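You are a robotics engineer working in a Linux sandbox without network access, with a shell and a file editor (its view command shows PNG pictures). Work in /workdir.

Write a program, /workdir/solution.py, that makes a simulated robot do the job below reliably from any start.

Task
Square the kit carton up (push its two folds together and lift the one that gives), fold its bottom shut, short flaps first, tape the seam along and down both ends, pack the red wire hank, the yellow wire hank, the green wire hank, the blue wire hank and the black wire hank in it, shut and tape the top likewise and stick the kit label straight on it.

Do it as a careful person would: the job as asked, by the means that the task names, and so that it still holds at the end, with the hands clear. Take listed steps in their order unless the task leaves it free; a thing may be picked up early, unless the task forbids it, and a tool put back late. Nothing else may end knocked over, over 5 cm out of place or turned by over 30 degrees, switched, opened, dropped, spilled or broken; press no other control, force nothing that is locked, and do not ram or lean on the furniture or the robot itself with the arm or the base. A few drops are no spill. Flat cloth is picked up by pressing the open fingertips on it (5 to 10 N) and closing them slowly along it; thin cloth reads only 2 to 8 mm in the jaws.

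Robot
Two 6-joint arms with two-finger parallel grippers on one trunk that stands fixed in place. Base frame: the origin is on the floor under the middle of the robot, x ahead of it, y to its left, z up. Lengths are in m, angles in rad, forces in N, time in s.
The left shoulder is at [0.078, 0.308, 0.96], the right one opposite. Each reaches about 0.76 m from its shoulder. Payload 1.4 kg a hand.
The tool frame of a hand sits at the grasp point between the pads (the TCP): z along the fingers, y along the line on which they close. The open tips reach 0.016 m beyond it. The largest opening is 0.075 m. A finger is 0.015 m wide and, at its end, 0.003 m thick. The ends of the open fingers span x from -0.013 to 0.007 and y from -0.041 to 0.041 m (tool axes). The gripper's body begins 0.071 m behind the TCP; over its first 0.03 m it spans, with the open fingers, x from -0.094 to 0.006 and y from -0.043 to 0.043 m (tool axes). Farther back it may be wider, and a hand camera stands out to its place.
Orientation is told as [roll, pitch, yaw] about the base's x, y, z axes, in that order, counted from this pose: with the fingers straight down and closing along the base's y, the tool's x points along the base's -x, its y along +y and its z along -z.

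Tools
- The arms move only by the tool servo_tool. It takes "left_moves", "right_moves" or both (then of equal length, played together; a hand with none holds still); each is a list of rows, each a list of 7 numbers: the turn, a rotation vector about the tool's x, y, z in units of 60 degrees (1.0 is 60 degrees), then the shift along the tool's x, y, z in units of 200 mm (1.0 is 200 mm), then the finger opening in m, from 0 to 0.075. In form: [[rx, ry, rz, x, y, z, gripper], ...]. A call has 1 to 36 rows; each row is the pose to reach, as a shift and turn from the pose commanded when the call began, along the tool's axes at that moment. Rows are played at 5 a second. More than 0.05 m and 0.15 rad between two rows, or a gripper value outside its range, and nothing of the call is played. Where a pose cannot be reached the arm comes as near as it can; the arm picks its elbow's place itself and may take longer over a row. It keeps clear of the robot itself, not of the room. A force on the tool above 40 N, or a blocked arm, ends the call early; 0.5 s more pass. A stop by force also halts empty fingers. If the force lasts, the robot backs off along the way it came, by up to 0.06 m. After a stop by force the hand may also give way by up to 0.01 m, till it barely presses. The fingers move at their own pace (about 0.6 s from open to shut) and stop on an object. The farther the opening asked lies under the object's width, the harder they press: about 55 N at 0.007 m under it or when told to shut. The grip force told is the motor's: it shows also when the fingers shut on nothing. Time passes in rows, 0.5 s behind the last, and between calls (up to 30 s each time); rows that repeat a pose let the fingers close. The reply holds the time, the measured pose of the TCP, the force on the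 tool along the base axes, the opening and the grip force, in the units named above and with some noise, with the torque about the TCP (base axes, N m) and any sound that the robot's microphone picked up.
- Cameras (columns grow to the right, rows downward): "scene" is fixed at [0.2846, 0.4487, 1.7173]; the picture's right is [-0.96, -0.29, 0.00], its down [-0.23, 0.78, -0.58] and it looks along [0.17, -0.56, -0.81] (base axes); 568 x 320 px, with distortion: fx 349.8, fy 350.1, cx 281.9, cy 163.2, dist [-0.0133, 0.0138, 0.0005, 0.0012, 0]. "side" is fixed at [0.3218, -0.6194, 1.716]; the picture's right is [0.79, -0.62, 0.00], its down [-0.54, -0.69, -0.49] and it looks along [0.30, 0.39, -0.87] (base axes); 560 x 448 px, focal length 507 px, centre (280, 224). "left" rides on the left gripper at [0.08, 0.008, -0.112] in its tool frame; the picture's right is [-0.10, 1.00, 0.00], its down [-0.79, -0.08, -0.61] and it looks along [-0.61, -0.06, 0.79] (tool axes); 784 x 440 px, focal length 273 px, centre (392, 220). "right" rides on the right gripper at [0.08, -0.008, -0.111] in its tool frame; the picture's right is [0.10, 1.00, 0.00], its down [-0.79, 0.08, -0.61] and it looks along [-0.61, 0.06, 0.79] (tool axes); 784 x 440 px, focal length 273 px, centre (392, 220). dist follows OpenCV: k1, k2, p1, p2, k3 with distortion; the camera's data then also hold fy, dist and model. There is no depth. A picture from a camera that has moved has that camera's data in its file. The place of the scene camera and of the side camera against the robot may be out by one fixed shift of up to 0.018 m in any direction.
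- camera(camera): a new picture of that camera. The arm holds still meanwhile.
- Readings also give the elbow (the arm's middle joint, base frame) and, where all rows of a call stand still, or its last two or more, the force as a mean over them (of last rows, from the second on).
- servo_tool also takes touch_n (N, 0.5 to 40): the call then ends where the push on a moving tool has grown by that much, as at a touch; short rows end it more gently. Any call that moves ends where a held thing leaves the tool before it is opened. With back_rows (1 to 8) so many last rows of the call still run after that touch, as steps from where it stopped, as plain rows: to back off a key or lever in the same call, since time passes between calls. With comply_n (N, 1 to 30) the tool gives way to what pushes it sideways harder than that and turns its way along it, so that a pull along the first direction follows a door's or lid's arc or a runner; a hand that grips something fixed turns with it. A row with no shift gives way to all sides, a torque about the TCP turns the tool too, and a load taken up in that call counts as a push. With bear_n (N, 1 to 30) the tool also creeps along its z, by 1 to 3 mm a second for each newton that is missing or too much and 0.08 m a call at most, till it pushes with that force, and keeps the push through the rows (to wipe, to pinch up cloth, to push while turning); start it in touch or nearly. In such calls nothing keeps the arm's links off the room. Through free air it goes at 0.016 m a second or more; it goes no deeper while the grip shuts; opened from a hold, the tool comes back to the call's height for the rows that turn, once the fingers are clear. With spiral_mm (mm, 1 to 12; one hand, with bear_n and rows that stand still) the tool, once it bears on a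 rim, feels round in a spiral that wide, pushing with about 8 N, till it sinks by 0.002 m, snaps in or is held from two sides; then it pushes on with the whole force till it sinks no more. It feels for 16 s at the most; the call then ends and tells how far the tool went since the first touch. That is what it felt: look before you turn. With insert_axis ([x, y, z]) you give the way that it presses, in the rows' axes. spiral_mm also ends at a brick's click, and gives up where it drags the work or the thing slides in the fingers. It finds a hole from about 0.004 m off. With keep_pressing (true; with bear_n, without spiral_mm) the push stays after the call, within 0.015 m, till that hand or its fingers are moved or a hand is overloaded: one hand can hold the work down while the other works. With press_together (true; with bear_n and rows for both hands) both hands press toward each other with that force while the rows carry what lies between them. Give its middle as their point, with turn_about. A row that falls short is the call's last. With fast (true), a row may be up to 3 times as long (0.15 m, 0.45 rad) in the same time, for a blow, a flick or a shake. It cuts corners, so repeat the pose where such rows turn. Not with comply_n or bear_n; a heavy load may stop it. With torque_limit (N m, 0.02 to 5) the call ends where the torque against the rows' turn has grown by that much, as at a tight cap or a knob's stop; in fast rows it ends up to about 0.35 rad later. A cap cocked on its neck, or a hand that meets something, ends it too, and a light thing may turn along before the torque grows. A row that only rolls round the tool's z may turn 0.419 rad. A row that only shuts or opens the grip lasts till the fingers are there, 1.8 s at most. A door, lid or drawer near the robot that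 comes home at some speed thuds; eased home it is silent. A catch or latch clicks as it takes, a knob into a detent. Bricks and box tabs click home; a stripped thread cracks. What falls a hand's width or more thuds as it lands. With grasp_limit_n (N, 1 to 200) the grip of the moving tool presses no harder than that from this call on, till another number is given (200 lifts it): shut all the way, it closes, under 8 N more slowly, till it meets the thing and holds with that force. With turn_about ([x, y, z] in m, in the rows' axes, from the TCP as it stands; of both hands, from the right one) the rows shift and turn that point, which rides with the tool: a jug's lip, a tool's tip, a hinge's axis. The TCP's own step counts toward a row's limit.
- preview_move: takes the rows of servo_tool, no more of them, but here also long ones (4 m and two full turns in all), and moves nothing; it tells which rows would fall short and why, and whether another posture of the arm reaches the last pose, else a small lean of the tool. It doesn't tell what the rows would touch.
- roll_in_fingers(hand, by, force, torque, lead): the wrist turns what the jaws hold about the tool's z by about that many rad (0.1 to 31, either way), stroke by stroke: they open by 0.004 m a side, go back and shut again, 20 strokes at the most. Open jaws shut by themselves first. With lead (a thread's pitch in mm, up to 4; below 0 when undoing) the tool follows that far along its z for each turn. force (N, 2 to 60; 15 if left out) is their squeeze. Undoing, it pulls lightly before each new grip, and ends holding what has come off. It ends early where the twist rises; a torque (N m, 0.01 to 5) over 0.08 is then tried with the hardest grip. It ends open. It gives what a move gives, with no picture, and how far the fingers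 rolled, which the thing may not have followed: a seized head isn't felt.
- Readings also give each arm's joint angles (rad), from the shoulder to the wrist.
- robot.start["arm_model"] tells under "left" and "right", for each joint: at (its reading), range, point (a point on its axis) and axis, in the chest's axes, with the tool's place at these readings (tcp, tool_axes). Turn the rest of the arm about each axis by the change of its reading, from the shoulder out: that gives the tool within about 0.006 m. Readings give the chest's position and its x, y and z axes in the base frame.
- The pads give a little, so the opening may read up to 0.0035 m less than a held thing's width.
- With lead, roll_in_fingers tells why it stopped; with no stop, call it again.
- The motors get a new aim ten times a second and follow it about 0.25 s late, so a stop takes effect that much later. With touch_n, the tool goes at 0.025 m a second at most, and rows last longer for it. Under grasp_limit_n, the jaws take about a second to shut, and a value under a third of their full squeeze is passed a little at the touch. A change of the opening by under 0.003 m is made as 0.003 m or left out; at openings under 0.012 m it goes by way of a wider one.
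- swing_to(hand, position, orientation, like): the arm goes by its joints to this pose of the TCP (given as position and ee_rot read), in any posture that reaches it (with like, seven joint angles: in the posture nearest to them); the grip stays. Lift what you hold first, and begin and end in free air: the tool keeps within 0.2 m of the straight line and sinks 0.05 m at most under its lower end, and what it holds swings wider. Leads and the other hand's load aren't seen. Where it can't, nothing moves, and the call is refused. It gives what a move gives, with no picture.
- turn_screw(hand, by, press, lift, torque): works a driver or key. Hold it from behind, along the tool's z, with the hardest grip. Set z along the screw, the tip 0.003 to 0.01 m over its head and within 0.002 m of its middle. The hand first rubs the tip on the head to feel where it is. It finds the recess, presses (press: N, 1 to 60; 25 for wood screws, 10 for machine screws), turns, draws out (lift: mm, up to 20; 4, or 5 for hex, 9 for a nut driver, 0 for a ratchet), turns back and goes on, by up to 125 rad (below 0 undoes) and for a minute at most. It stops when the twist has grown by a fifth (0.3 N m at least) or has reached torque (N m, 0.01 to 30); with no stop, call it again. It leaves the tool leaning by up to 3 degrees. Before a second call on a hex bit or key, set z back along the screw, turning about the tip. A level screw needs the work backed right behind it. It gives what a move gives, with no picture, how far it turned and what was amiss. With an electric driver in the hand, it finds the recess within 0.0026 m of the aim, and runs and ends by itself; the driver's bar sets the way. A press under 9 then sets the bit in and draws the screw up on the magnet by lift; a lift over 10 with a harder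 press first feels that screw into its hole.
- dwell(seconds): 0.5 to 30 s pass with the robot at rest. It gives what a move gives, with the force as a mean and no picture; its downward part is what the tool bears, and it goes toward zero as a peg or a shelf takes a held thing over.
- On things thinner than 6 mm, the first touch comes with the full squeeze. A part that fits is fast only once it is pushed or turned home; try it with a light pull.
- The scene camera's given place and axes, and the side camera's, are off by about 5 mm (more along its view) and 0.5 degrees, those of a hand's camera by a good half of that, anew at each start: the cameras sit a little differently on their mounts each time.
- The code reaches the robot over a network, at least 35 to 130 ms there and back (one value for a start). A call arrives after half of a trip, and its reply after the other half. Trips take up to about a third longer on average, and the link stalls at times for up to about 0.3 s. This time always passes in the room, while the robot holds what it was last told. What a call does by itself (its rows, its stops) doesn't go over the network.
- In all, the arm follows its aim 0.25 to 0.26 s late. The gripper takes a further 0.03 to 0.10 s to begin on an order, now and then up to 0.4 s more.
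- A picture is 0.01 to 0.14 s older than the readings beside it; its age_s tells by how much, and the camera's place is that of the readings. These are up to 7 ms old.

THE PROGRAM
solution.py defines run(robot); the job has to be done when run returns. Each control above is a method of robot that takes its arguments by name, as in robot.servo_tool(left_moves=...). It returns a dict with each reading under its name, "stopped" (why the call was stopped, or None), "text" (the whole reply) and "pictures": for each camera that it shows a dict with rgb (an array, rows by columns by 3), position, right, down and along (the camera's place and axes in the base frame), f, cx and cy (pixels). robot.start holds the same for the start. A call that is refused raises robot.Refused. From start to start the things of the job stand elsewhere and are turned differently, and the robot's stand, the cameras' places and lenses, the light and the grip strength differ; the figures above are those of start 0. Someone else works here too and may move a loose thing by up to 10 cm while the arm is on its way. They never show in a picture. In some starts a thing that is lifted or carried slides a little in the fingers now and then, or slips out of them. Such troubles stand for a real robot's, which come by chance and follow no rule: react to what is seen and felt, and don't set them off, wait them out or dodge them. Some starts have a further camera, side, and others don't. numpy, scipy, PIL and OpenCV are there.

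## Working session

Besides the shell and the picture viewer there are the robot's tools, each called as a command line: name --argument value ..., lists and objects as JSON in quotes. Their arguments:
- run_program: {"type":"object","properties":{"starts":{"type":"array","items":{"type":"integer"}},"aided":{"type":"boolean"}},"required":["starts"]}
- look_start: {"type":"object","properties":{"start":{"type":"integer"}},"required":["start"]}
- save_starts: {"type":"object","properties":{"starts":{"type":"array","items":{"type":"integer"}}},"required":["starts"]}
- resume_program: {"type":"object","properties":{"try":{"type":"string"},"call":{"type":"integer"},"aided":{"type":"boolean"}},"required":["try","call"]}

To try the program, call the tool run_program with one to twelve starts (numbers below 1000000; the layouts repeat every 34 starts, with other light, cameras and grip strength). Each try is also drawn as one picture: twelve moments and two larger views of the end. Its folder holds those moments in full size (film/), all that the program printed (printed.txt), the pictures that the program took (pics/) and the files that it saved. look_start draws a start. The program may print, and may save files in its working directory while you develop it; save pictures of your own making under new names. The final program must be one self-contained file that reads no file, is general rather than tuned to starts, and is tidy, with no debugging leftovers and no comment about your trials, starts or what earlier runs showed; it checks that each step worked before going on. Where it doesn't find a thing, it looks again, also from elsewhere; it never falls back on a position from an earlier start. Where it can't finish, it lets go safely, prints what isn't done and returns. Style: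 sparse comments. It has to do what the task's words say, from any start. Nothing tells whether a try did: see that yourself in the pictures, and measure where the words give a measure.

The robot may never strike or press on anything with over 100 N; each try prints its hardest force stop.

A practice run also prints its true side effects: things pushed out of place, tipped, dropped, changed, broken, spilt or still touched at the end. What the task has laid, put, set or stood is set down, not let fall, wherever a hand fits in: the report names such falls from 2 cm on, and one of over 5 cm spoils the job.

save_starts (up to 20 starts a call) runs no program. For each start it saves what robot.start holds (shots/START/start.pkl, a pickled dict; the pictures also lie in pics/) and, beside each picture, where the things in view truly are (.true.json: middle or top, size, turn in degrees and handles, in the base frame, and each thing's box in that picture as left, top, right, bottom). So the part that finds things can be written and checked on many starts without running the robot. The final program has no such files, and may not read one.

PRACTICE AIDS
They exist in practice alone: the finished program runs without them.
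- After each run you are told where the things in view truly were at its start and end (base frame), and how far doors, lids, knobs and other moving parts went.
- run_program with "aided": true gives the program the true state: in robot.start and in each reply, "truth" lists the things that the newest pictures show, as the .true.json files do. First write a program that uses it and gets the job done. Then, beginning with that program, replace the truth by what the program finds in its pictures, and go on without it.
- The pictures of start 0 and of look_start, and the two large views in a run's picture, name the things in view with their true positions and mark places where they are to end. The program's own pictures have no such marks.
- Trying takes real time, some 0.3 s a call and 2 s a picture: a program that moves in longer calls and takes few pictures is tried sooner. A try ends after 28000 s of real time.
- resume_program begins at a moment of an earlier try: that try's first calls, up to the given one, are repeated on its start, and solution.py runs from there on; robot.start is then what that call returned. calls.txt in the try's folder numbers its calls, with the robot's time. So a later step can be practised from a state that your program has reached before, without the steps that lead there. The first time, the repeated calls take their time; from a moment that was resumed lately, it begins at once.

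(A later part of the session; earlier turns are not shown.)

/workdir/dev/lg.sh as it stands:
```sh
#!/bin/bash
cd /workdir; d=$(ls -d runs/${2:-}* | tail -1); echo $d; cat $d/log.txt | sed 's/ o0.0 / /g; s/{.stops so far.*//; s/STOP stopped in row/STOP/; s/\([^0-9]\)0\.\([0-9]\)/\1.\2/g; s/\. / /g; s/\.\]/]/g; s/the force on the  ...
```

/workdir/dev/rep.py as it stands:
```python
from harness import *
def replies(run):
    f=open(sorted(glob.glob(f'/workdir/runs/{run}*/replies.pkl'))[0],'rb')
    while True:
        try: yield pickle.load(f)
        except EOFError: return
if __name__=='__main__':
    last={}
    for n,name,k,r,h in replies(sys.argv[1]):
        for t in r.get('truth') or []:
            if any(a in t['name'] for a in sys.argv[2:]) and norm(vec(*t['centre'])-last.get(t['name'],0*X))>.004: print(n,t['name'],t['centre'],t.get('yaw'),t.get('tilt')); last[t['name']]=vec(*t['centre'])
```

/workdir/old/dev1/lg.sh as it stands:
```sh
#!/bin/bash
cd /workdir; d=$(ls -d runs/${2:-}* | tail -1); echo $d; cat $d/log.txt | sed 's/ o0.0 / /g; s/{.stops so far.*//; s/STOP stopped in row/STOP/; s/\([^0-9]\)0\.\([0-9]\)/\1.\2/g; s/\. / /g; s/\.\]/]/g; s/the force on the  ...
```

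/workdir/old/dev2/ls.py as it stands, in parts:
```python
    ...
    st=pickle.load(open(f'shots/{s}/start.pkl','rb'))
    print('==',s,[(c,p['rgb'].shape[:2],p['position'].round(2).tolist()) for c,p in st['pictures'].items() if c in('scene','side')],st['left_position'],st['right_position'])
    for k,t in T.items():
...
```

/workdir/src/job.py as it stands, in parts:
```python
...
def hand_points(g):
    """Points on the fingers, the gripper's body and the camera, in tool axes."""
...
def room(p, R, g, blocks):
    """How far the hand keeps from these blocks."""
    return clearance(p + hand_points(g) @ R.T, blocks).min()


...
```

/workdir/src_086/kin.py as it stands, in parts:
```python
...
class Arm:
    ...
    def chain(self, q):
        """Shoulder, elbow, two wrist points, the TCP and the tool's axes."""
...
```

View /workdir/out/a.png

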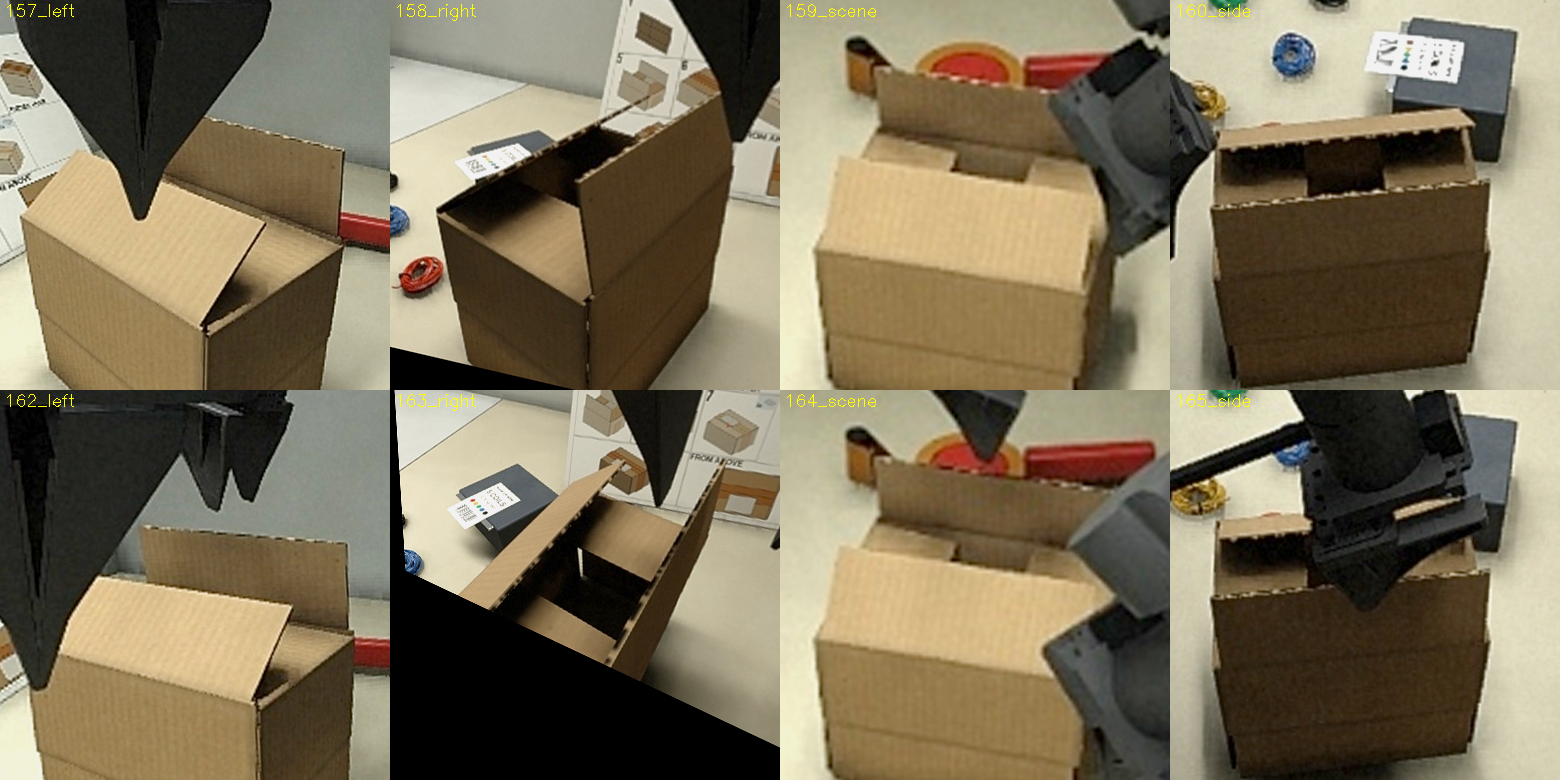

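```bash
cd /workdir && for a in "59 139" "46 148" "66 197" "54 390"; do set -- $a; H=900 dev/lg.sh 215 090_start$1 | sed 's/ o.0[0-9]*//g; s/fold_pair:4..//; s/ t[0-9.]* / /; s/ yaw.*//' | grep -A3 "^#$2 "; echo; done;  H=900 dev/lg.sh 215 090_start64 | sed -n '/^#351/,/^#366/p' | sed 's/ o.0[0-9]*//g'
```

```text
#139   L[.481 -.088 .965] F[-12 16 1] e[4 2 0][0 0 1] R[.466 -.216 .962] F[9 -8 6] e[-2 -2 -3][0 1 0]  | FBF=21 KBF=17 C[.49, -.076, .856]
#140   L[.48 -.106 .95 ] F[-5 10 3] e[4 2 -5][0 0 1] R[.467 -.2 .952] F[2 -6 8] e[-3 -5 -2][-1 1 -1]  | FBF=50 FTF=3 KBF=36 C[.491, -.074, .856]
#141   L[.48 -.118 .926] F[1 3 9] e[5 3 -13][1 0 1] R[.468 -.186 .934] F[-1 -4 9] e[-3 -3 -5][-1 1 0]  | FBF=79 KBF=66
#142   L[.48 -.119 .916] F[14 -8 8] e[6 7 -2][0 0 1] R[.468 -.184 .915] F[0 -2 12] e[-3 -6 -3][-1 2 -1]  | FBF=90 KBF=90 KTF=-0

#148   L[.451 -.044 .965] F[-11 13 -0] e[-1 2 0][0 1 0] R[.455 -.173 .964] F[10 -7 5] e[0 -3 -1][0 0 0]  | FBF=22 KBF=18
#149   L[.452 -.064 .95 ] F[-10 13 2] e[0 0 -5][0 1 0] R[.454 -.156 .954] F[3 -7 8] e[-1 -4 -1][-1 0 -1]  | FBF=50 KBF=40
#150   L[.453 -.074 .93 ] F[1 5 9] e[0 3 -9][1 1 1] R[.454 -.142 .933] F[1 -4 9] e[-1 -3 -6][-1 1 0]  | FBF=76 KBF=71
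#151   L[.453 -.076 .916] F[-0 3 13] e[0 7 -2][1 1 1] R[.454 -.14 .916] F[2 -3 14] e[-1 -6 -2][-1 1 -1]  | FBF=90 KBF=90

#197   L[.512 -.156 .955] F[-13 18 -1] e[3 7 -10][2 1 1] R[.478 -.286 .963] F[6 -10 3] e[-2 -2 -2][0 0 0]  | FBF=23 KBF=18 RW=87 C[.525, -.153, .856]
#198   L[.51 -.173 .942] F[-12 16 3] e[5 8 -12][2 1 1] R[.481 -.273 .955] F[-0 -7 7] e[-3 -7 0][-1 0 0]  | FBF=50 KBF=36
#199   L[.502 -.197 .914] F[9 -4 7] e[0 -3 -24][1 1 1] R[.485 -.257 .933] F[-2 -4 9] e[-2 -3 -5][-1 1 0]  | FBF=90 KBF=69
#200   L[.504 -.196 .912] F[-12 11 7] e[3 3 -6][1 0 1] R[.486 -.254 .916] F[1 -3 13] e[-2 -6 -2][-1 1 -1]  | KBF=90

#390   L[.461 -.074 .898] F[-11 14 3] e[1 -2 1][0 0 0] R[.474 -.203 .892] F[8 -10 2] e[-3 -8 -5][-1 1 -1]  | FTF=22 KTF=16
#391   L[.463 -.092 .886] F[-9 12 5] e[1 -2 -1][0 0 0] R[.471 -.185 .882] F[8 -7 6] e[-3 -8 -5][-2 1 -1]  | FTF=45 KTF=42
#392   L[.465 -.104 .865] F[-7 8 6] e[1 -2 -5][0 0 0] R[.469 -.173 .864] F[1 -5 10] e[-4 -9 -7][-2 1 -1]  | FTF=72 KTF=69
#393   L[.466 -.107 .848] F[4 -2 15] e[1 1 -3][1 0 1] R[.469 -.17 .847] F[4 -5 14] e[-3 -12 -3][-2 2 -1]  | FTF=91 KTF=91 LTF=94

#351 t529.8 fold_pair:475  L[.463 -.116 .846] F[2 -0 12] e[1 2 -4][1 1 0] R[.462 -.179 .847] F[2 -5 14] e[-5 -11 -3][-2 2 -1]  | FTF=90 KTF=90
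#352 t533.2 fold_long:515  L[.414 -.148 .84 ] F[-0 2 15] e[4 4 -8][1 0 2]  | FTF=87 RTF=96
#353 t535.4 fold_long:517  R[.481 -.291 .95 ] F[-12 4 -3] e[2 -3 0][0 0 0]
Carton upright [ .471 -.145] [ 5 89 90 89 90 92] 93 [.01 .23]
#358 t539.7 let_go_of_lid:529  L[.386 .037 .974] F[-1 -1 -4] e[2 -1 3][0 0 0]  | FTF=49 KTF=53 RTF=93
#359 t542.7 fly:93  L[.356 .03 1.042] F[1 1 -5] e[0 -2 1][0 0 0] R[.32 -.243 1.043] F[4 -1 6] e[0 1 2][1 0 0]
Carton upright [ .471 -.143] [186  90  90  54  90  47] 194 [0   .06]
#364 t550.0 fly:93  L[.451 -.022 .976] F[-11 5 -3] e[1 0 -3][1 0 0] R[.478 -.267 .976] F[-12 4 -5] e[1 -2 -3][0 0 0]
Carton upright [ .471 -.142] [187  89  90  52  90  51] 112 [.01 .05]
#369 t551.8 fold_pair:467  L[.449 -.03 .965] F[-1 2 3] e[-1 1 -4][0 0 0] R[.477 -.253 .965] F[2 -2 3] e[-1 1 -4][0 1 0]
#370 t553.2 fold_pair:470  L[.449 -.039 .894] F[1 2 4] e[-2 1 -5][0 1 0] R[.475 -.245 .896] F[1 -2 3] e[-2 -1 -3][0 1 0]
#371 t554.2 fold_pair:471  L[.452 -.04 .898] F[0 0 -4] e[0 0 -1][0 0 0] R[.476 -.244 .897] F[8 -2 -0] e[-1 0 -2][0 0 0]
#372 t556.2 fold_pair:475  L[.447 -.099 .893] F[-11 9 -1] e[-10 -18 -3][-2 1 -2] R[.46 -.187 .891] F[10 -3 -1] e[-12 17 -6][2 3 1]
#373 t557.8 fold_pair:475  L[.45 -.11 .877] F[-11 10 2] e[-8 -11 -10][-1 1 -2] R[.456 -.175 .879] F[8 -3 3] e[-13 11 -8][1 3 1]  | FTF=58 KTF=59
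#374 t559.5 fold_pair:475  L[.451 -.118 .858] F[-7 6 4] e[-9 -7 -12][0 2 -1] R[.455 -.168 .859] F[1 -1 6] e[-13 5 -11][0 3 1]  | FTF=80 KTF=79
#375 t561.1 fold_pair:475  L[.452 -.118 .846] F[3 -1 14] e[-9 -1 -4][0 2 -1] R[.455 -.168 .847] F[-1 -2 12] e[-12 0 -3][0 3 0]  | FTF=91 KTF=90
#376 t564.5 fold_long:515  L[.414 -.147 .839] F[-2 5 16] e[4 5 -8][1 1 1]  | FTF=86 RTF=96
#377 t566.7 fold_long:517  R[.483 -.289 .949] F[-13 4 -3] e[1 -2 -1][0 0 0]
Carton upright [ .47  -.144] [185  89  90  91  90  89] 92 [.01 .23]
#382 t570.7 let_go_of_lid:529  L[.382 .036 .973] F[-0 -1 -4] e[1 -1 3][0 -1 0]  | FTF=51 KTF=53 RTF=93 C[.463, -.067, .787] yaw6.0 tilt90
#383 t573.8 fly:93  L[.356 .032 1.042] F[1 2 -6] e[0 -1 1][0 0 0] R[.32 -.243 1.043] F[5 -1 5] e[0 0 2][0 0 0]
Carton upright [ .47  -.142] [186  90  90  50  90  49] 188 [.01 .05]
#388 t581.8 fly:93  L[.452 -.021 .975] F[-11 5 -2] e[1 0 -4][1 0 0] R[.476 -.268 .977] F[-12 5 -4] e[1 -3 -2][0 0 0]
Carton upright [ .471 -.141] [187  89  90  52  90  52] 114 [.01 .05]
#393 t583.9 fold_pair:467  L[.45 -.03 .967] F[-1 2 2] e[0 0 -2][0 0 0] R[.477 -.253 .967] F[-4 -0 2] e[0 1 -2][0 0 0]
#394 t585.2 fold_pair:470  L[.45 -.039 .894] F[2 1 4] e[-1 1 -5][0 1 0] R[.473 -.244 .897] F[-1 -2 3] e[-3 0 -2][0 1 0]
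#395 t586.3 fold_pair:471  L[.451 -.04 .895] F[10 -3 -1] e[0 0 -3][0 0 0] R[.475 -.244 .898] F[-12 1 -1] e[0 0 -1][0 0 0]
#396 t587.3 fold_pair:471  L[.451 -.041 .898] F[7 -4 -2] e[0 -1 -1][0 0 0]
#397 t589.3 fold_pair:475  L[.449 -.1 .895] F[-10 9 -1] e[-7 -19 -2][-2 0 -2] R[.458 -.187 .89 ] F[8 -3 -1] e[-13 16 -7][2 3 1]
#398 t590.9 fold_pair:475  L[.45 -.11 .876] F[-12 10 -1] e[-8 -12 -11][-1 1 -1] R[.456 -.174 .88 ] F[7 -2 2] e[-13 11 -6][1 3 1]  | FTF=60 KTF=58
#399 t592.5 fold_pair:475  L[.451 -.118 .856] F[-12 10 3] e[-9 -6 -14][0 2 -1] R[.455 -.167 .86 ] F[-1 -2 7] e[-12 6 -11][0 3 0]  | FTF=82 KTF=79
#400 t594.1 fold_pair:475  L[.452 -.117 .846] F[3 -1 13] e[-9 0 -4][1 2 -1] R[.455 -.166 .847] F[2 -2 12] e[-12 1 -3][0 3 0]  | FTF=91 KTF=91
#401 t597.6 fold_long:515  L[.414 -.147 .839] F[-1 3 14] e[5 4 -8][1 0 1]  | FTF=86 LTF=96 RTF=98
#402 t599.8 fold_long:517  R[.482 -.289 .95 ] F[-12 4 -3] e[2 -2 0][0 0 0]
Carton upright [ .47  -.143] [184  89  90  92  90  88] 91 [.01 .21]
== seal
#407 t603.6 take_gun:551  R[.386 -.596 .896] F[6 -8 0] e[-3 -2 0][0 0 0]
#408 t604.6 take_gun:552  R[.389 -.595 .895] F[6 -11 1] e[-1 -2 -1][0 0 0]
Gun  [ .467 -.532] [24] 53 [.2  .16]
gun moved [ .002 -.002 -.002]
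#413 t606.9 take_gun:561  R[.389 -.593 .824] F[-1 -2 4] e[-2 2 -2][1 0 0]
#414 t608.0 take_gun:562  R[.393 -.597 .826] F[-7 7 2] e[1 -2 0][0 0 0]
#415 t609.6 take_gun:563  R[.39 -.594 .765] F[-0 -2 4] e[-1 1 -1][0 0 0]
#416 t611.4 take_gun:564  R[.391 -.594 .765] F[-1 -1 5] e[-1 1 -1][0 0 0]
#418 t614.0 take_gun:568  R[.395 -.594 .972] F[1 -1 -8] e[4 1 6][-1 -1 0]
#419 t618.6 take_gun:569  R[.537 -.132 1.061] F[-15 2 -8] e[0 4 -1][0 0 1]
slid 1.205
#422 t620.7 tape:622  R[.575 -.131 .979] F[-20 3 -7] e[0 2 -5][0 1 0]
#423 t621.7 tape:623  R[.575 -.131 .99 ] F[-19 3 -7] e[0 2 6][0 0 0]
#424 t622.7 tape:623  R[.574 -.131 .984] F[21 -3 -2] e[-1 2 0][0 0 0]
#425 t623.7 brace:621  L[.417 -.146 .84 ] F[-4 4 14] e[8 6 -7][1 0 2]
#426 t625.9 roll:615  R[.556 -.133 .984] F[20 -1 -3] e[-1 1 1][0 0 0]
roller [ .111  .002 -.065]
#427 t630.2 roll:615  R[.507 -.135 1.062] F[15 -2 -0] e[-1 4 6][1 -1 1] {'heard': 'rip'}
roller [.092 .007 .019]
#428 t632.2 roll:615  R[.461 -.142 1.039] F[10 -1 4] e[-10 2 -3][0 3 0] {'heard': 'rip'}  | FTF=90
roller [ .039  0    -.007]
#429 t634.2 roll:615  R[.423 -.145 1.037] F[9 -1 4] e[-9 2 -3][0 4 0] {'heard': 'rip'}
roller [ .009  .001 -.006]
#430 t637.9 tape:631  L[.394 -.083 .84 ] F[-2 2 17] e[-5 3 -7][0 1 -1]
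#431 t640.9 roll:615  R[.344 -.152 1.025] F[7 -0 5] e[-6 2 -2][0 3 0] {'heard': 'rip, rip'}
roller [-.04  -0    -.007]
#432 t643.7 roll:615  R[.272 -.158 1.01 ] F[5 0 6] e[-5 2 -3][0 2 0] {'heard': 'rip'}
roller [-.086 -.001 -.007]
#433 t646.4 roll:615  R[.208 -.16 1.005] F[6 0 -1] e[-6 3 -1][1 3 0] {'heard': 'rip'}
roller [-.142  .005 -.006]
#434 t647.4 brace:621  L[.391 -.084 .84 ] F[1 0 14] e[-7 2 -8][0 1 -2]
#435 t650.0 roll:615  R[.231 -.166 .961] F[-7 -4 2] e[2 -2 -3][-1 1 -1] {'heard': 'rip'}
roller [-.113 -.013 -.045]
#436 t651.8 roll:615  R[.23 -.16 .923] F[-6 -4 3] e[1 -2 -3][-1 1 -1] {'heard': 'rip, snap, rip'}  | LTF=94 RTF=96
roller [-.114 -.008 -.084]
#437 t654.0 roll:615  R[.258 -.149 .952] F[-14 0 -6] e[-5 3 2][1 0 1] {'heard': 'snap'}
roller [-.116  .012 -.075]
#438 t656.4 tape:643  R[.268 -.155 1.072] F[-5 1 -9] e[1 1 3][0 -1 0]
#439 t659.2 let_go_of_lid:529  L[.391 .039 .975] F[1 -1 -5] e[2 -1 4][-1 -1 0]
heard True 1
#440 t664.9 put_gun_back:583  R[.391 -.596 .884] F[1 -1 -1] e[-1 -1 -2][0 0 0]
#441 t666.5 put_gun_back:585  R[.389 -.596 .783] F[-1 -1 -1] e[-3 -1 -3][0 0 0]
#442 t667.5 put_gun_back:586  R[.392 -.597 .785] F[5 -11 -8] e[0 -2 -1][0 0 0]
#443 t669.3 put_gun_back:587  R[.391 -.597 .766] F[-1 -1 2] e[0 -2 2][0 0 0]
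#444 t670.5 put_gun_back:590  R[.391 -.597 .766] F[-0 -1 0] e[-1 -2 0][0 0 -1]
#445 t672.5 put_gun_back:591  R[.391 -.597 .766] F[0 0 0] e[-1 -2 0][0 0 -1]
#446 t674.3 put_gun_back:592  R[.393 -.596 .889] F[-1 0 -4] e[2 -1 3][0 0 -1]
#447 t678.2 fly:93  L[.354 .022 1.058] F[2 0 -4] e[0 -2 1][0 0 0] R[.302 -.193 .936] F[8 2 2] e[-1 2 0][0 1 0]
Carton upright [ .469 -.141] [187  90  90  91  90  86] 159 [.01 .03]
cover 1.0 .25156865
== stick_label
#452 t681.2 fly:93  L[.4 .201 1.037] F[7 -3 5] e[2 1 1][0 0 0] R[.319 -.23 1.06 ] F[-2 2 -4] e[0 0 3][0 0 0]
Label  [.548 .105] [-1] 33 [.07 .04]
Carton upright [ .469 -.141] [186  90  90  89  90  85] 208 [0   .02]
grip 15.0
right (-1, 0) 15.0
#461 t684.3 fly:93  L[.304 .206 1.063] F[5 0 4] e[-1 0 1][0 0 0]
#462 t688.2 fly:93  R[.474 .096 .94 ] F[-6 -13 0] e[4 -7 -7][0 2 0] {'right hand out of reach, approached as far as the arm can': 'row 16 (row 16: the arm would meet the other arm; short by .012 m and .035 rad
#463 t689.0 fly:93 swing_to R[.474 .094 .942] F[1 0 0] e[1 -2 2][0 0 0]
#464 t690.6 take_label:832  R[.47 .1 .869] F[-5 -11 4] e[0 -3 -7][-1 1 0]
#465 t691.7 take_label:833  R[.471 .102 .875] F[1 -2 -5] e[1 -1 -2][0 0 0]
Label  [.547 .103] [-2] 44 [.22 .03]
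label moved [-.001 -.002 -.019]
#470 t694.1 take_label:842  R[.469 .101 .822] F[-4 -11 6] e[0 -1 -5][0 0 0]
#471 t695.1 take_label:843  R[.469 .1 .824] F[1 -2 -4] e[0 -2 -3][0 0 0]
#472 t696.2 take_label:843  R[.469 .101 .826] F[0 -2 -6] e[1 -1 -1][-1 0 0]
#473 t698.0 take_label:844  R[.497 .1 .815] F[-8 -10 4] e[-1 -1 -4][-1 0 0]
#474 t699.6 take_label:845  R[.498 .102 .822] F[-6 -6 5] e[0 1 3][0 -1 -1]
#475 t703.5 take_label:846  R[.498 .099 .927] F[6 7 -3] e[1 -1 -3][0 0 0]
#476 t706.1 lay_label:853  R[.445 -.18 .957] F[7 6 -1] e[0 -1 1][-1 0 0]
Carton upright [ .469 -.141] [185  89  90  86  90  84] 206 [.08 .08]
#481 t708.5 lay_label:855  R[.445 -.178 .916] F[0 -0 6] e[0 1 -1][0 0 0]
#482 t711.7 lay_label:857  R[.427 -.181 .862] F[-3 -2 2] e[-1 -1 -1][0 0 0]
#483 t714.5 lay_label:858  R[.444 -.178 .862] F[-11 -3 0] e[1 1 0][0 0 0]  | C[.46, -.065, .787] yaw4.0 tilt90
#484 t717.5 lay_label:860  R[.424 -.182 .941] F[1 -1 -5] e[1 -1 -1][0 0 0]  | RTF=94
#485 t721.4 fly:93  L[.365 .024 1.025] F[-5 4 -3] e[2 -2 0][0 -1 0] R[.328 -.241 1.025] F[5 4 5] e[0 1 0][0 0 0]
Carton upright [ .465 -.14 ] [184  90  90  87  90  86] 189 [.12 .02]
Label  [ .465 -.173] [4] 72 [.07 0  ]
#494 t725.9 fly:93  L[.3 .302 .999] F[8 -3 3] e[0 2 -1][1 0 0] R[.458 -.175 .9 ] F[-10 -4 -4] e[-1 -1 -3][0 0 0]
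#495 t732.9 rub_label:877  R[.428 -.182 .852] F[8 5 4] e[9 -6 -61][2 -2 0]  | C[.44, -.068, .787] yaw2.0 tilt90
#496 t739.9 rub_label:877  R[.42 -.18 .911] F[1 -1 -6] e[1 -4 -2][-1 0 0]  | C[.449, -.069, .787] yaw1.0 tilt90
#497 t743.3 fly:93  L[.361 .026 1.027] F[-5 6 -3] e[2 -2 2][0 0 0] R[.325 -.241 1.026] F[3 3 6] e[0 -1 1][0 0 0]
Carton upright [ .449 -.144] [180  90  90  83  90  85] 165 [.12 .01]
Label  [ .447 -.177] [1] 71 [.07 0  ]
skew .627
== finish
#506 t747.8 fly:93  L[.3 .302 .999] F[8 -1 3] e[0 2 -1][1 0 0] R[.301 -.3 1.001] F[-8 1 -6] e[1 0 1][0 0 0]
```

```bash
cd /workdir && H=900 dev/lg.sh 180 090_start55 | sed 's/ o.0[0-9]*//g' | awk '/^#(39[2-9]|4[0-9][0-9]) /||(p&&!/^#/){print;p=1}' | head -42 | cut -c1-170; grep plan runs/090_start{55,66}/log.txt | grep -v ==
```

```text
#392 t600.2 fold_pair:475  L[.365 -.043 .848] F[0 3 14] e[-3 5 -2][1 1 0] R[.384 -.102 .847] F[0 -2 12] e[-2 -7 -3][-1 1 -1]  | FTF=91 KTF=91
#393 t603.1 fold_long:515  L[.331 -.089 .845] F[-1 6 8] e[5 6 -2][1 0 2] {'left hand out of reach, approached as far as the arm can': "row 11 (row 11: the arm would meet 
#394 t604.0 fold_long:515 swing_to L[.334 -.09 .848] F[-0 1 1] e[3 -1 4][0 -1 0]  | KTF=83
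#395 t606.2 fold_long:517  R[.431 -.207 .948] F[-12 1 -2] e[1 0 -2][0 0 0]  | FTF=79 KTF=74 RTF=94
Carton upright [ .383 -.073] [21 89 90 86 90 83] 75 [.04 .08]
== seal
#400 t610.0 take_gun:551  R[.489 -.5 .896] F[7 -5 -1] e[0 -2 0][0 0 0]
Gun  [ .592 -.478] [360] 42 [0   .16]
gun moved [ .007 -.006  .002]
#405 t612.5 take_gun:561  R[.495 -.505 .821] F[2 0 4] e[-2 -1 -5][0 1 0]  | KTF=72
#406 t613.5 take_gun:562  R[.497 -.504 .823] F[8 -5 -2] e[0 0 -3][0 0 0]  | FTF=77
#407 t614.5 take_gun:562  R[.496 -.503 .825] F[7 -4 -4] e[-1 1 -1][0 0 0]
#408 t616.2 take_gun:563  R[.496 -.504 .764] F[1 -0 4] e[-1 0 -2][1 0 0]
#409 t618.2 take_gun:564  R[.497 -.503 .764] F[1 -1 5] e[0 1 -2][1 0 0]
#411 t621.1 take_gun:568  R[.499 -.503 .975] F[1 1 -9] e[3 1 9][0 -1 0]
#412 t625.5 take_gun:569  R[.445 -.045 1.062] F[-10 0 -8] e[-1 2 0][1 0 1]  | FTF=75
slid 4.193
#415 t627.7 tape:622  R[.484 -.036 .98 ] F[-16 -4 -7] e[2 -3 -4][0 1 0]  | KTF=70
#416 t628.7 tape:623  R[.481 -.032 .981] F[18 -1 -4] e[0 2 -3][0 1 0]
#417 t629.8 tape:623  R[.482 -.035 .982] F[0 2 -10] e[0 -1 -2][0 0 0]
#418 t631.0 brace:621  L[.337 -.09 .851] F[-1 -2 7] e[6 -1 6][-1 -1 1] {'left hand out of reach, approached as far as the arm can': "row 3 (row 3: the arm would meet the 
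#419 t631.9 brace:621 swing_to L[.34 -.094 .859] F[-1 1 1] e[2 -4 8][-1 -1 0]  | FTF=76 KTF=71
#420 t634.2 roll:615  R[.461 -.04 .985] F[16 3 -3] e[-4 0 1][0 1 0]  | FTF=71 KTF=68 C[.404, -.135, .787] yaw-159.0 tilt90
roller [ .103  .003 -.066]
#421 t638.4 roll:615  R[.418 -.056 1.062] F[13 1 -1] e[-1 3 6][1 0 1]  | FTF=68 KTF=66 C[.392, -.139, .787] yaw-159.0 tilt90
roller [.093 .007 .018]
#422 t640.5 roll:615  R[.387 -.075 1.033] F[13 3 1] e[1 0 -10][-1 0 0]  | C[.37, -.147, .787] yaw-159.0 tilt90
roller [ .06  -.009 -.01 ]
#423 t642.5 roll:615  R[.349 -.086 1.028] F[12 2 0] e[2 0 -11][-2 0 0]  | C[.34, -.157, .787] yaw-158.0 tilt90
roller [ .029 -.007 -.012]
#424 t645.4 tape:631  L[.29 -.049 .856] F[-0 -3 9] e[1 -7 9][-2 -1 -1] {'left hand out of reach, approached as far as the arm can': "row 11 (row 11: the arm would meet th
#425 t646.3 tape:631 swing_to L[.292 -.051 .86 ] F[-0 1 2] e[1 -2 3][0 -1 0]  | KTF=72 C[.306, -.17, .787] yaw-161.0 tilt90
#426 t649.5 roll:615  R[.273 -.12 1.012] F[12 1 0] e[13 -6 -16][-5 -2 -2]  | KTF=53 C[.263, -.212, .787] yaw179.0 tilt90
roller [-.015 -.026 -.014]
#427 t652.4 roll:615  R[.22 -.14 .999] F[13 5 -0] e[32 -9 -14][-7 -9 -4]  | KTF=56 C[.263, -.212, .789] yaw179.0 tilt90
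roller [-.032 -.043  .004]
#428 t655.0 roll:615  R[.162 -.161 1.02 ] F[8 5 -3] e[33 -7 14][-1 -22 1]  | C[.273, -.213, .826] yaw179.0 tilt90
roller [-.054 -.023  .071]
#429 t656.1 roll:615  R[.158 -.165 1.018] F[9 4 -3] e[36 -8 12][-1 -23 1]
roller [-.057 -.026  .072]
#430 t657.1 roll:615  R[.136 -.164 1.007] F[3 1 -1] e[20 -5 1][-1 -11 0]  | KTF=46 C[.274, -.214, .788] yaw178.0 tilt90
roller [-.099 -.012  .029]
runs/090_start55/log.txt:plan [ 0.44 -0.2   0.74] [ 0.4  -0.13  0.74] [ 0.41 -0.1   0.74] [ 0.39 -0.07  0.74]
runs/090_start66/log.txt:plan [ 0.4  -0.22  0.74] [ 0.4  -0.13  0.74] [ 0.39 -0.1   0.74] [ 0.5  -0.22  0.74]
```

```bash
cd /workdir && H=900 dev/lg.sh 180 090_start66 | sed 's/ o.0[0-9]*//g' | awk '/^#(42[89]|43[0-9]|44[6-9]|45[0-9]|46[0-9]|47[0-2]) /||(p&&!/^#/){print;p=1}/^#473/{exit}' | head -44 | cut -c1-170
```

```text
#428 t612.8 fold_pair:475  L[.495 -.19 .844] F[-4 5 12] e[-2 8 -7][1 1 1] R[.49 -.256 .847] F[1 -3 12] e[-4 -8 -3][-1 1 -1]  | FTF=91 KTF=91 LTF=94
#429 t616.2 fold_long:515  L[.444 -.214 .839] F[-5 7 16] e[4 8 -8][1 0 2]  | FTF=85
#430 t618.4 fold_long:517  R[.483 -.372 .951] F[-12 7 -4] e[-3 -4 1][0 0 0]  | RTF=96
Carton upright [ .503 -.219] [-6 89 90 87 90 91] 132 [.05 .21]
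== seal
#435 t621.8 take_gun:551  R[.476 -.702 .894] F[-10 14 -3] e[-2 -9 -2][-1 -1 -1]
#436 t622.8 take_gun:552  R[.475 -.693 .89 ] F[11 -14 0] e[-4 0 -6][1 0 0]
#437 t623.7 take_gun:552  R[.478 -.689 .898] F[-9 11 -2] e[0 4 2][0 0 0]
Gun  [ .559 -.635] [21] 62 [.07 .25]
gun moved [ .003 -.002 -.039]
#446 t630.8 take_gun:564  R[.477 -.691 .759] F[0 -2 4] e[-2 1 -7][0 0 0]
#448 t633.6 take_gun:568  R[.484 -.695 .991] F[9 -9 -2] e[5 -3 25][-2 -3 1]
#449 t638.6 take_gun:569  R[.573 -.222 1.062] F[18 -5 0] e[2 3 1][0 0 1]
slid 4.021
#452 t640.8 tape:622  R[.608 -.227 .978] F[-17 4 -7] e[-1 1 -6][0 1 0]
#453 t641.7 tape:623  R[.608 -.228 .987] F[9 -2 -6] e[0 1 3][0 0 0]
#454 t642.7 tape:623  R[.608 -.227 .982] F[21 -6 -2] e[-1 1 -2][0 0 0]
#455 t643.6 brace:621  L[.449 -.214 .839] F[-7 7 16] e[9 8 -8][0 0 2]
#456 t645.8 roll:615  R[.591 -.225 .984] F[21 -4 -3] e[0 1 0][0 0 0]
roller [ .113  .001 -.066]
#457 t650.0 roll:615  R[.541 -.22 1.057] F[15 -4 -1] e[0 1 1][1 0 0] {'heard': 'rip'}
roller [.092 .003 .013]
#458 t651.9 roll:615  R[.499 -.217 1.045] F[10 -3 5] e[-5 1 3][1 1 0] {'heard': 'rip'}  | FTF=90
roller [.051 .001 .001]
#459 t653.9 roll:615  R[.461 -.214 1.041] F[10 -2 5] e[-4 1 2][1 1 0] {'heard': 'rip'}
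roller [.023 0    .001]
#460 t657.9 tape:631  L[.441 -.146 .84 ] F[-2 2 15] e[-2 4 -8][0 0 -1]
#461 t660.9 roll:615  R[.383 -.205 1.029] F[6 -2 5] e[-2 1 1][0 1 0] {'heard': 'rip, rip'}
roller [-.029 -.001  0   ]
#462 t663.6 roll:615  R[.312 -.198 1.012] F[6 -1 4] e[0 -1 -1][0 0 0] {'heard': 'rip, rip'}
roller [-.075 -.003 -.002]
#463 t666.2 roll:615  R[.241 -.183 1.004] F[5 -1 -0] e[-7 5 -2][3 4 0] {'heard': 'rip'}
roller [-.146  .011 -.009]
#464 t667.6 brace:621  L[.44 -.149 .845] F[0 2 2] e[-3 0 -2][-1 0 -1] STOP 2 (left hand): blocked
#465 t670.2 roll:615  R[.279 -.2 .98 ] F[-2 -0 -1] e[16 -5 15][-3 -8 0]  | RTF=94 C[.547, -.148, .787] yaw-3.0 tilt90
roller [-.074 -.014 -.003]
#466 t672.0 roll:615  R[.291 -.197 .956] F[-3 -4 4] e[27 -9 30][-6 -16 0]
roller [-.044 -.014 -.002]
#467 t674.1 roll:615  R[.327 -.19 .989] F[-6 0 -5] e[28 -5 39][-4 -18 2]
roller [-.033  .007 -0   ]
#468 t676.5 tape:643  R[.299 -.19 1.08 ] F[-5 2 -8] e[-3 3 11][1 -3 1] {'heard': 'rip'}
#469 t678.9 let_go_of_lid:529  L[.457 -.022 .97 ] F[-0 -1 -5] e[-1 2 0][1 0 0]
heard True 0
#470 t684.9 put_gun_back:583  R[.496 -.689 .881] F[-6 6 -5] e[17 4 -5][1 -2 1] {'heard': 'snap'}
```

```bash
cd /workdir/dev && cat > t48.py <<'E'
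from rep import *
def show(run,ns,hand='left'):
    for n,name,k,r,h in replies(run):
        if n in ns:
            H=h[hand]; print(run,n,name,r.get('stopped'),[v for a,v in r.items() if 'reach' in a])
            pts,R=H['arm'].chain(H['q']); print('  q',H['q'],'cmd',H['command'],'R',vec(*r['right_position']),vec(*r['right_ee_rot']))
            if 'pts' in sys.argv:
                P=pts[4]+hand_points(0)@R.T; print('  chain',*pts[1:],'cam',P[-8:].min(0),'room',room(pts[4],R,0,TRUNK))
show('090_start66',[460,463,464,465]); show('090_start66',[509,510,514,515])
sys.argv.append('pts'); show('090_start55',[393,418,424]); show('090_start66',[615],'right')
E
python t48.py | cut -c1-330
```

```text
090_start66 460 servo_tool None []
  q [-0.657  0.923  1.439 -0.075  0.558 -1.002] cmd [-0.762  1.187  1.184  0.112  0.271 -1.109] R [ 0.459 -0.211  1.043] [ 0.722  0.737 -1.175]
090_start66 463 servo_tool None []
  q [-0.656  0.925  1.437 -0.075  0.565 -1.   ] cmd [-0.656  1.035  1.492  0.068  0.476 -0.953] R [ 0.238 -0.183  1.006] [ 1.04   0.592 -0.981]
090_start66 464 servo_tool stopped in row 2 (left hand): the arm was blocked; the commanded pose is now the measured one []
  q [-0.659  0.922  1.436 -0.091  0.577 -1.006] cmd [-0.656  1.035  1.492  0.068  0.476 -0.953] R [ 0.237 -0.183  1.   ] [ 0.989  0.614 -1.026]
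090_start66 465 servo_tool None []
  q [-0.659  0.921  1.436 -0.093  0.578 -1.006] cmd [-0.659  0.922  1.436 -0.091  0.577 -1.006] R [ 0.276 -0.199  0.983] [ 1.178  0.393 -0.929]
090_start66 509 servo_tool None []
  q [-0.729  1.207  0.881  0.126  0.482 -1.125] cmd [-0.728  1.209  0.881  0.126  0.481 -1.124] R [ 0.641 -0.217  0.982] [ 0.712  0.783 -1.122]
090_start66 510 servo_tool stopped in row 4 (left hand): the arm was blocked; the commanded pose is now the measured one []
  q [-0.726  1.209  0.878  0.129  0.479 -1.124] cmd [-0.728  1.209  0.881  0.126  0.481 -1.124] R [ 0.639 -0.219  0.972] [ 0.653  0.775 -1.178]
090_start66 514 servo_tool None []
  q [-0.726  1.208  0.88   0.126  0.485 -1.125] cmd [-0.726  1.209  0.878  0.129  0.479 -1.124] R [ 0.491 -0.218  1.002] [ 0.499  0.765 -1.309]
090_start66 515 servo_tool stopped in row 14 (left hand): the arm was blocked; the commanded pose is now the measured one []
  q [-0.632  1.002  1.274 -0.016  0.542 -1.032] cmd [-0.726  1.209  0.878  0.129  0.479 -1.124] R [ 0.491 -0.22   0.998] [ 0.483  0.752 -1.332]
090_start55 393 servo_tool None ["row 11 (row 11: the arm would meet the robot's body; short by 0.011 m and 0.035 rad)"]
  q [-0.92   0.439  2.36  -0.695 -0.085 -1.434] cmd [-0.796  0.461  2.072  0.091 -0.075 -1.243] R [ 0.388 -0.097  0.849] [ 0.55  -0.244  0.243]
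  chain [0.152 0.195 1.2  ] [0.235 0.085 0.988] [0.271 0.036 0.946] [ 0.331 -0.089  0.845] cam [ 0.17  -0.101  0.864] room 0.01302368843028994
090_start55 418 servo_tool None ["row 3 (row 3: the arm would meet the robot's body; short by 0.015 m and 0.052 rad)"]
  q [-0.916  0.435  2.355 -0.71  -0.099 -1.441] cmd [-0.92   0.439  2.36  -0.695 -0.085 -1.434] R [ 0.48  -0.03   0.986] [ 0.508  0.798 -0.808]
  chain [0.152 0.196 1.2  ] [0.236 0.085 0.99 ] [0.273 0.036 0.949] [ 0.337 -0.09   0.851] cam [ 0.175 -0.103  0.868] room 0.018600298567794837
090_start55 424 servo_tool None ["row 11 (row 11: the arm would meet the robot's body; short by 0.03 m and 0.105 rad)"]
  q [-0.92   0.288  2.623 -0.86  -0.031 -1.415] cmd [-0.916  0.435  2.355 -0.71  -0.099 -1.441] R [ 0.339 -0.086  1.018] [ 0.632  0.702 -0.744]
  chain [0.129 0.225 1.214] [0.197 0.135 0.989] [0.235 0.084 0.95 ] [ 0.29  -0.049  0.856] cam [ 0.13  -0.051  0.871] room 0.011325399313300677
090_start66 615 servo_tool None ["row 3 (row 3: the arm would meet the robot's body; short by 0.006 m and 0.0 rad)"]
  q [0.935 0.679 1.976 1.349 0.995 1.165] cmd [0.922 0.476 1.988 1.453 0.974 1.117] R [ 0.268 -0.216  0.861] [-1.2   -0.204  0.398]
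  chain [ 0.182 -0.154  1.169] [ 0.282 -0.022  0.979] [ 0.247 -0.068  0.933] [ 0.271 -0.226  0.869] cam [ 0.121 -0.188  0.87 ] room 0.009977897126658641
```

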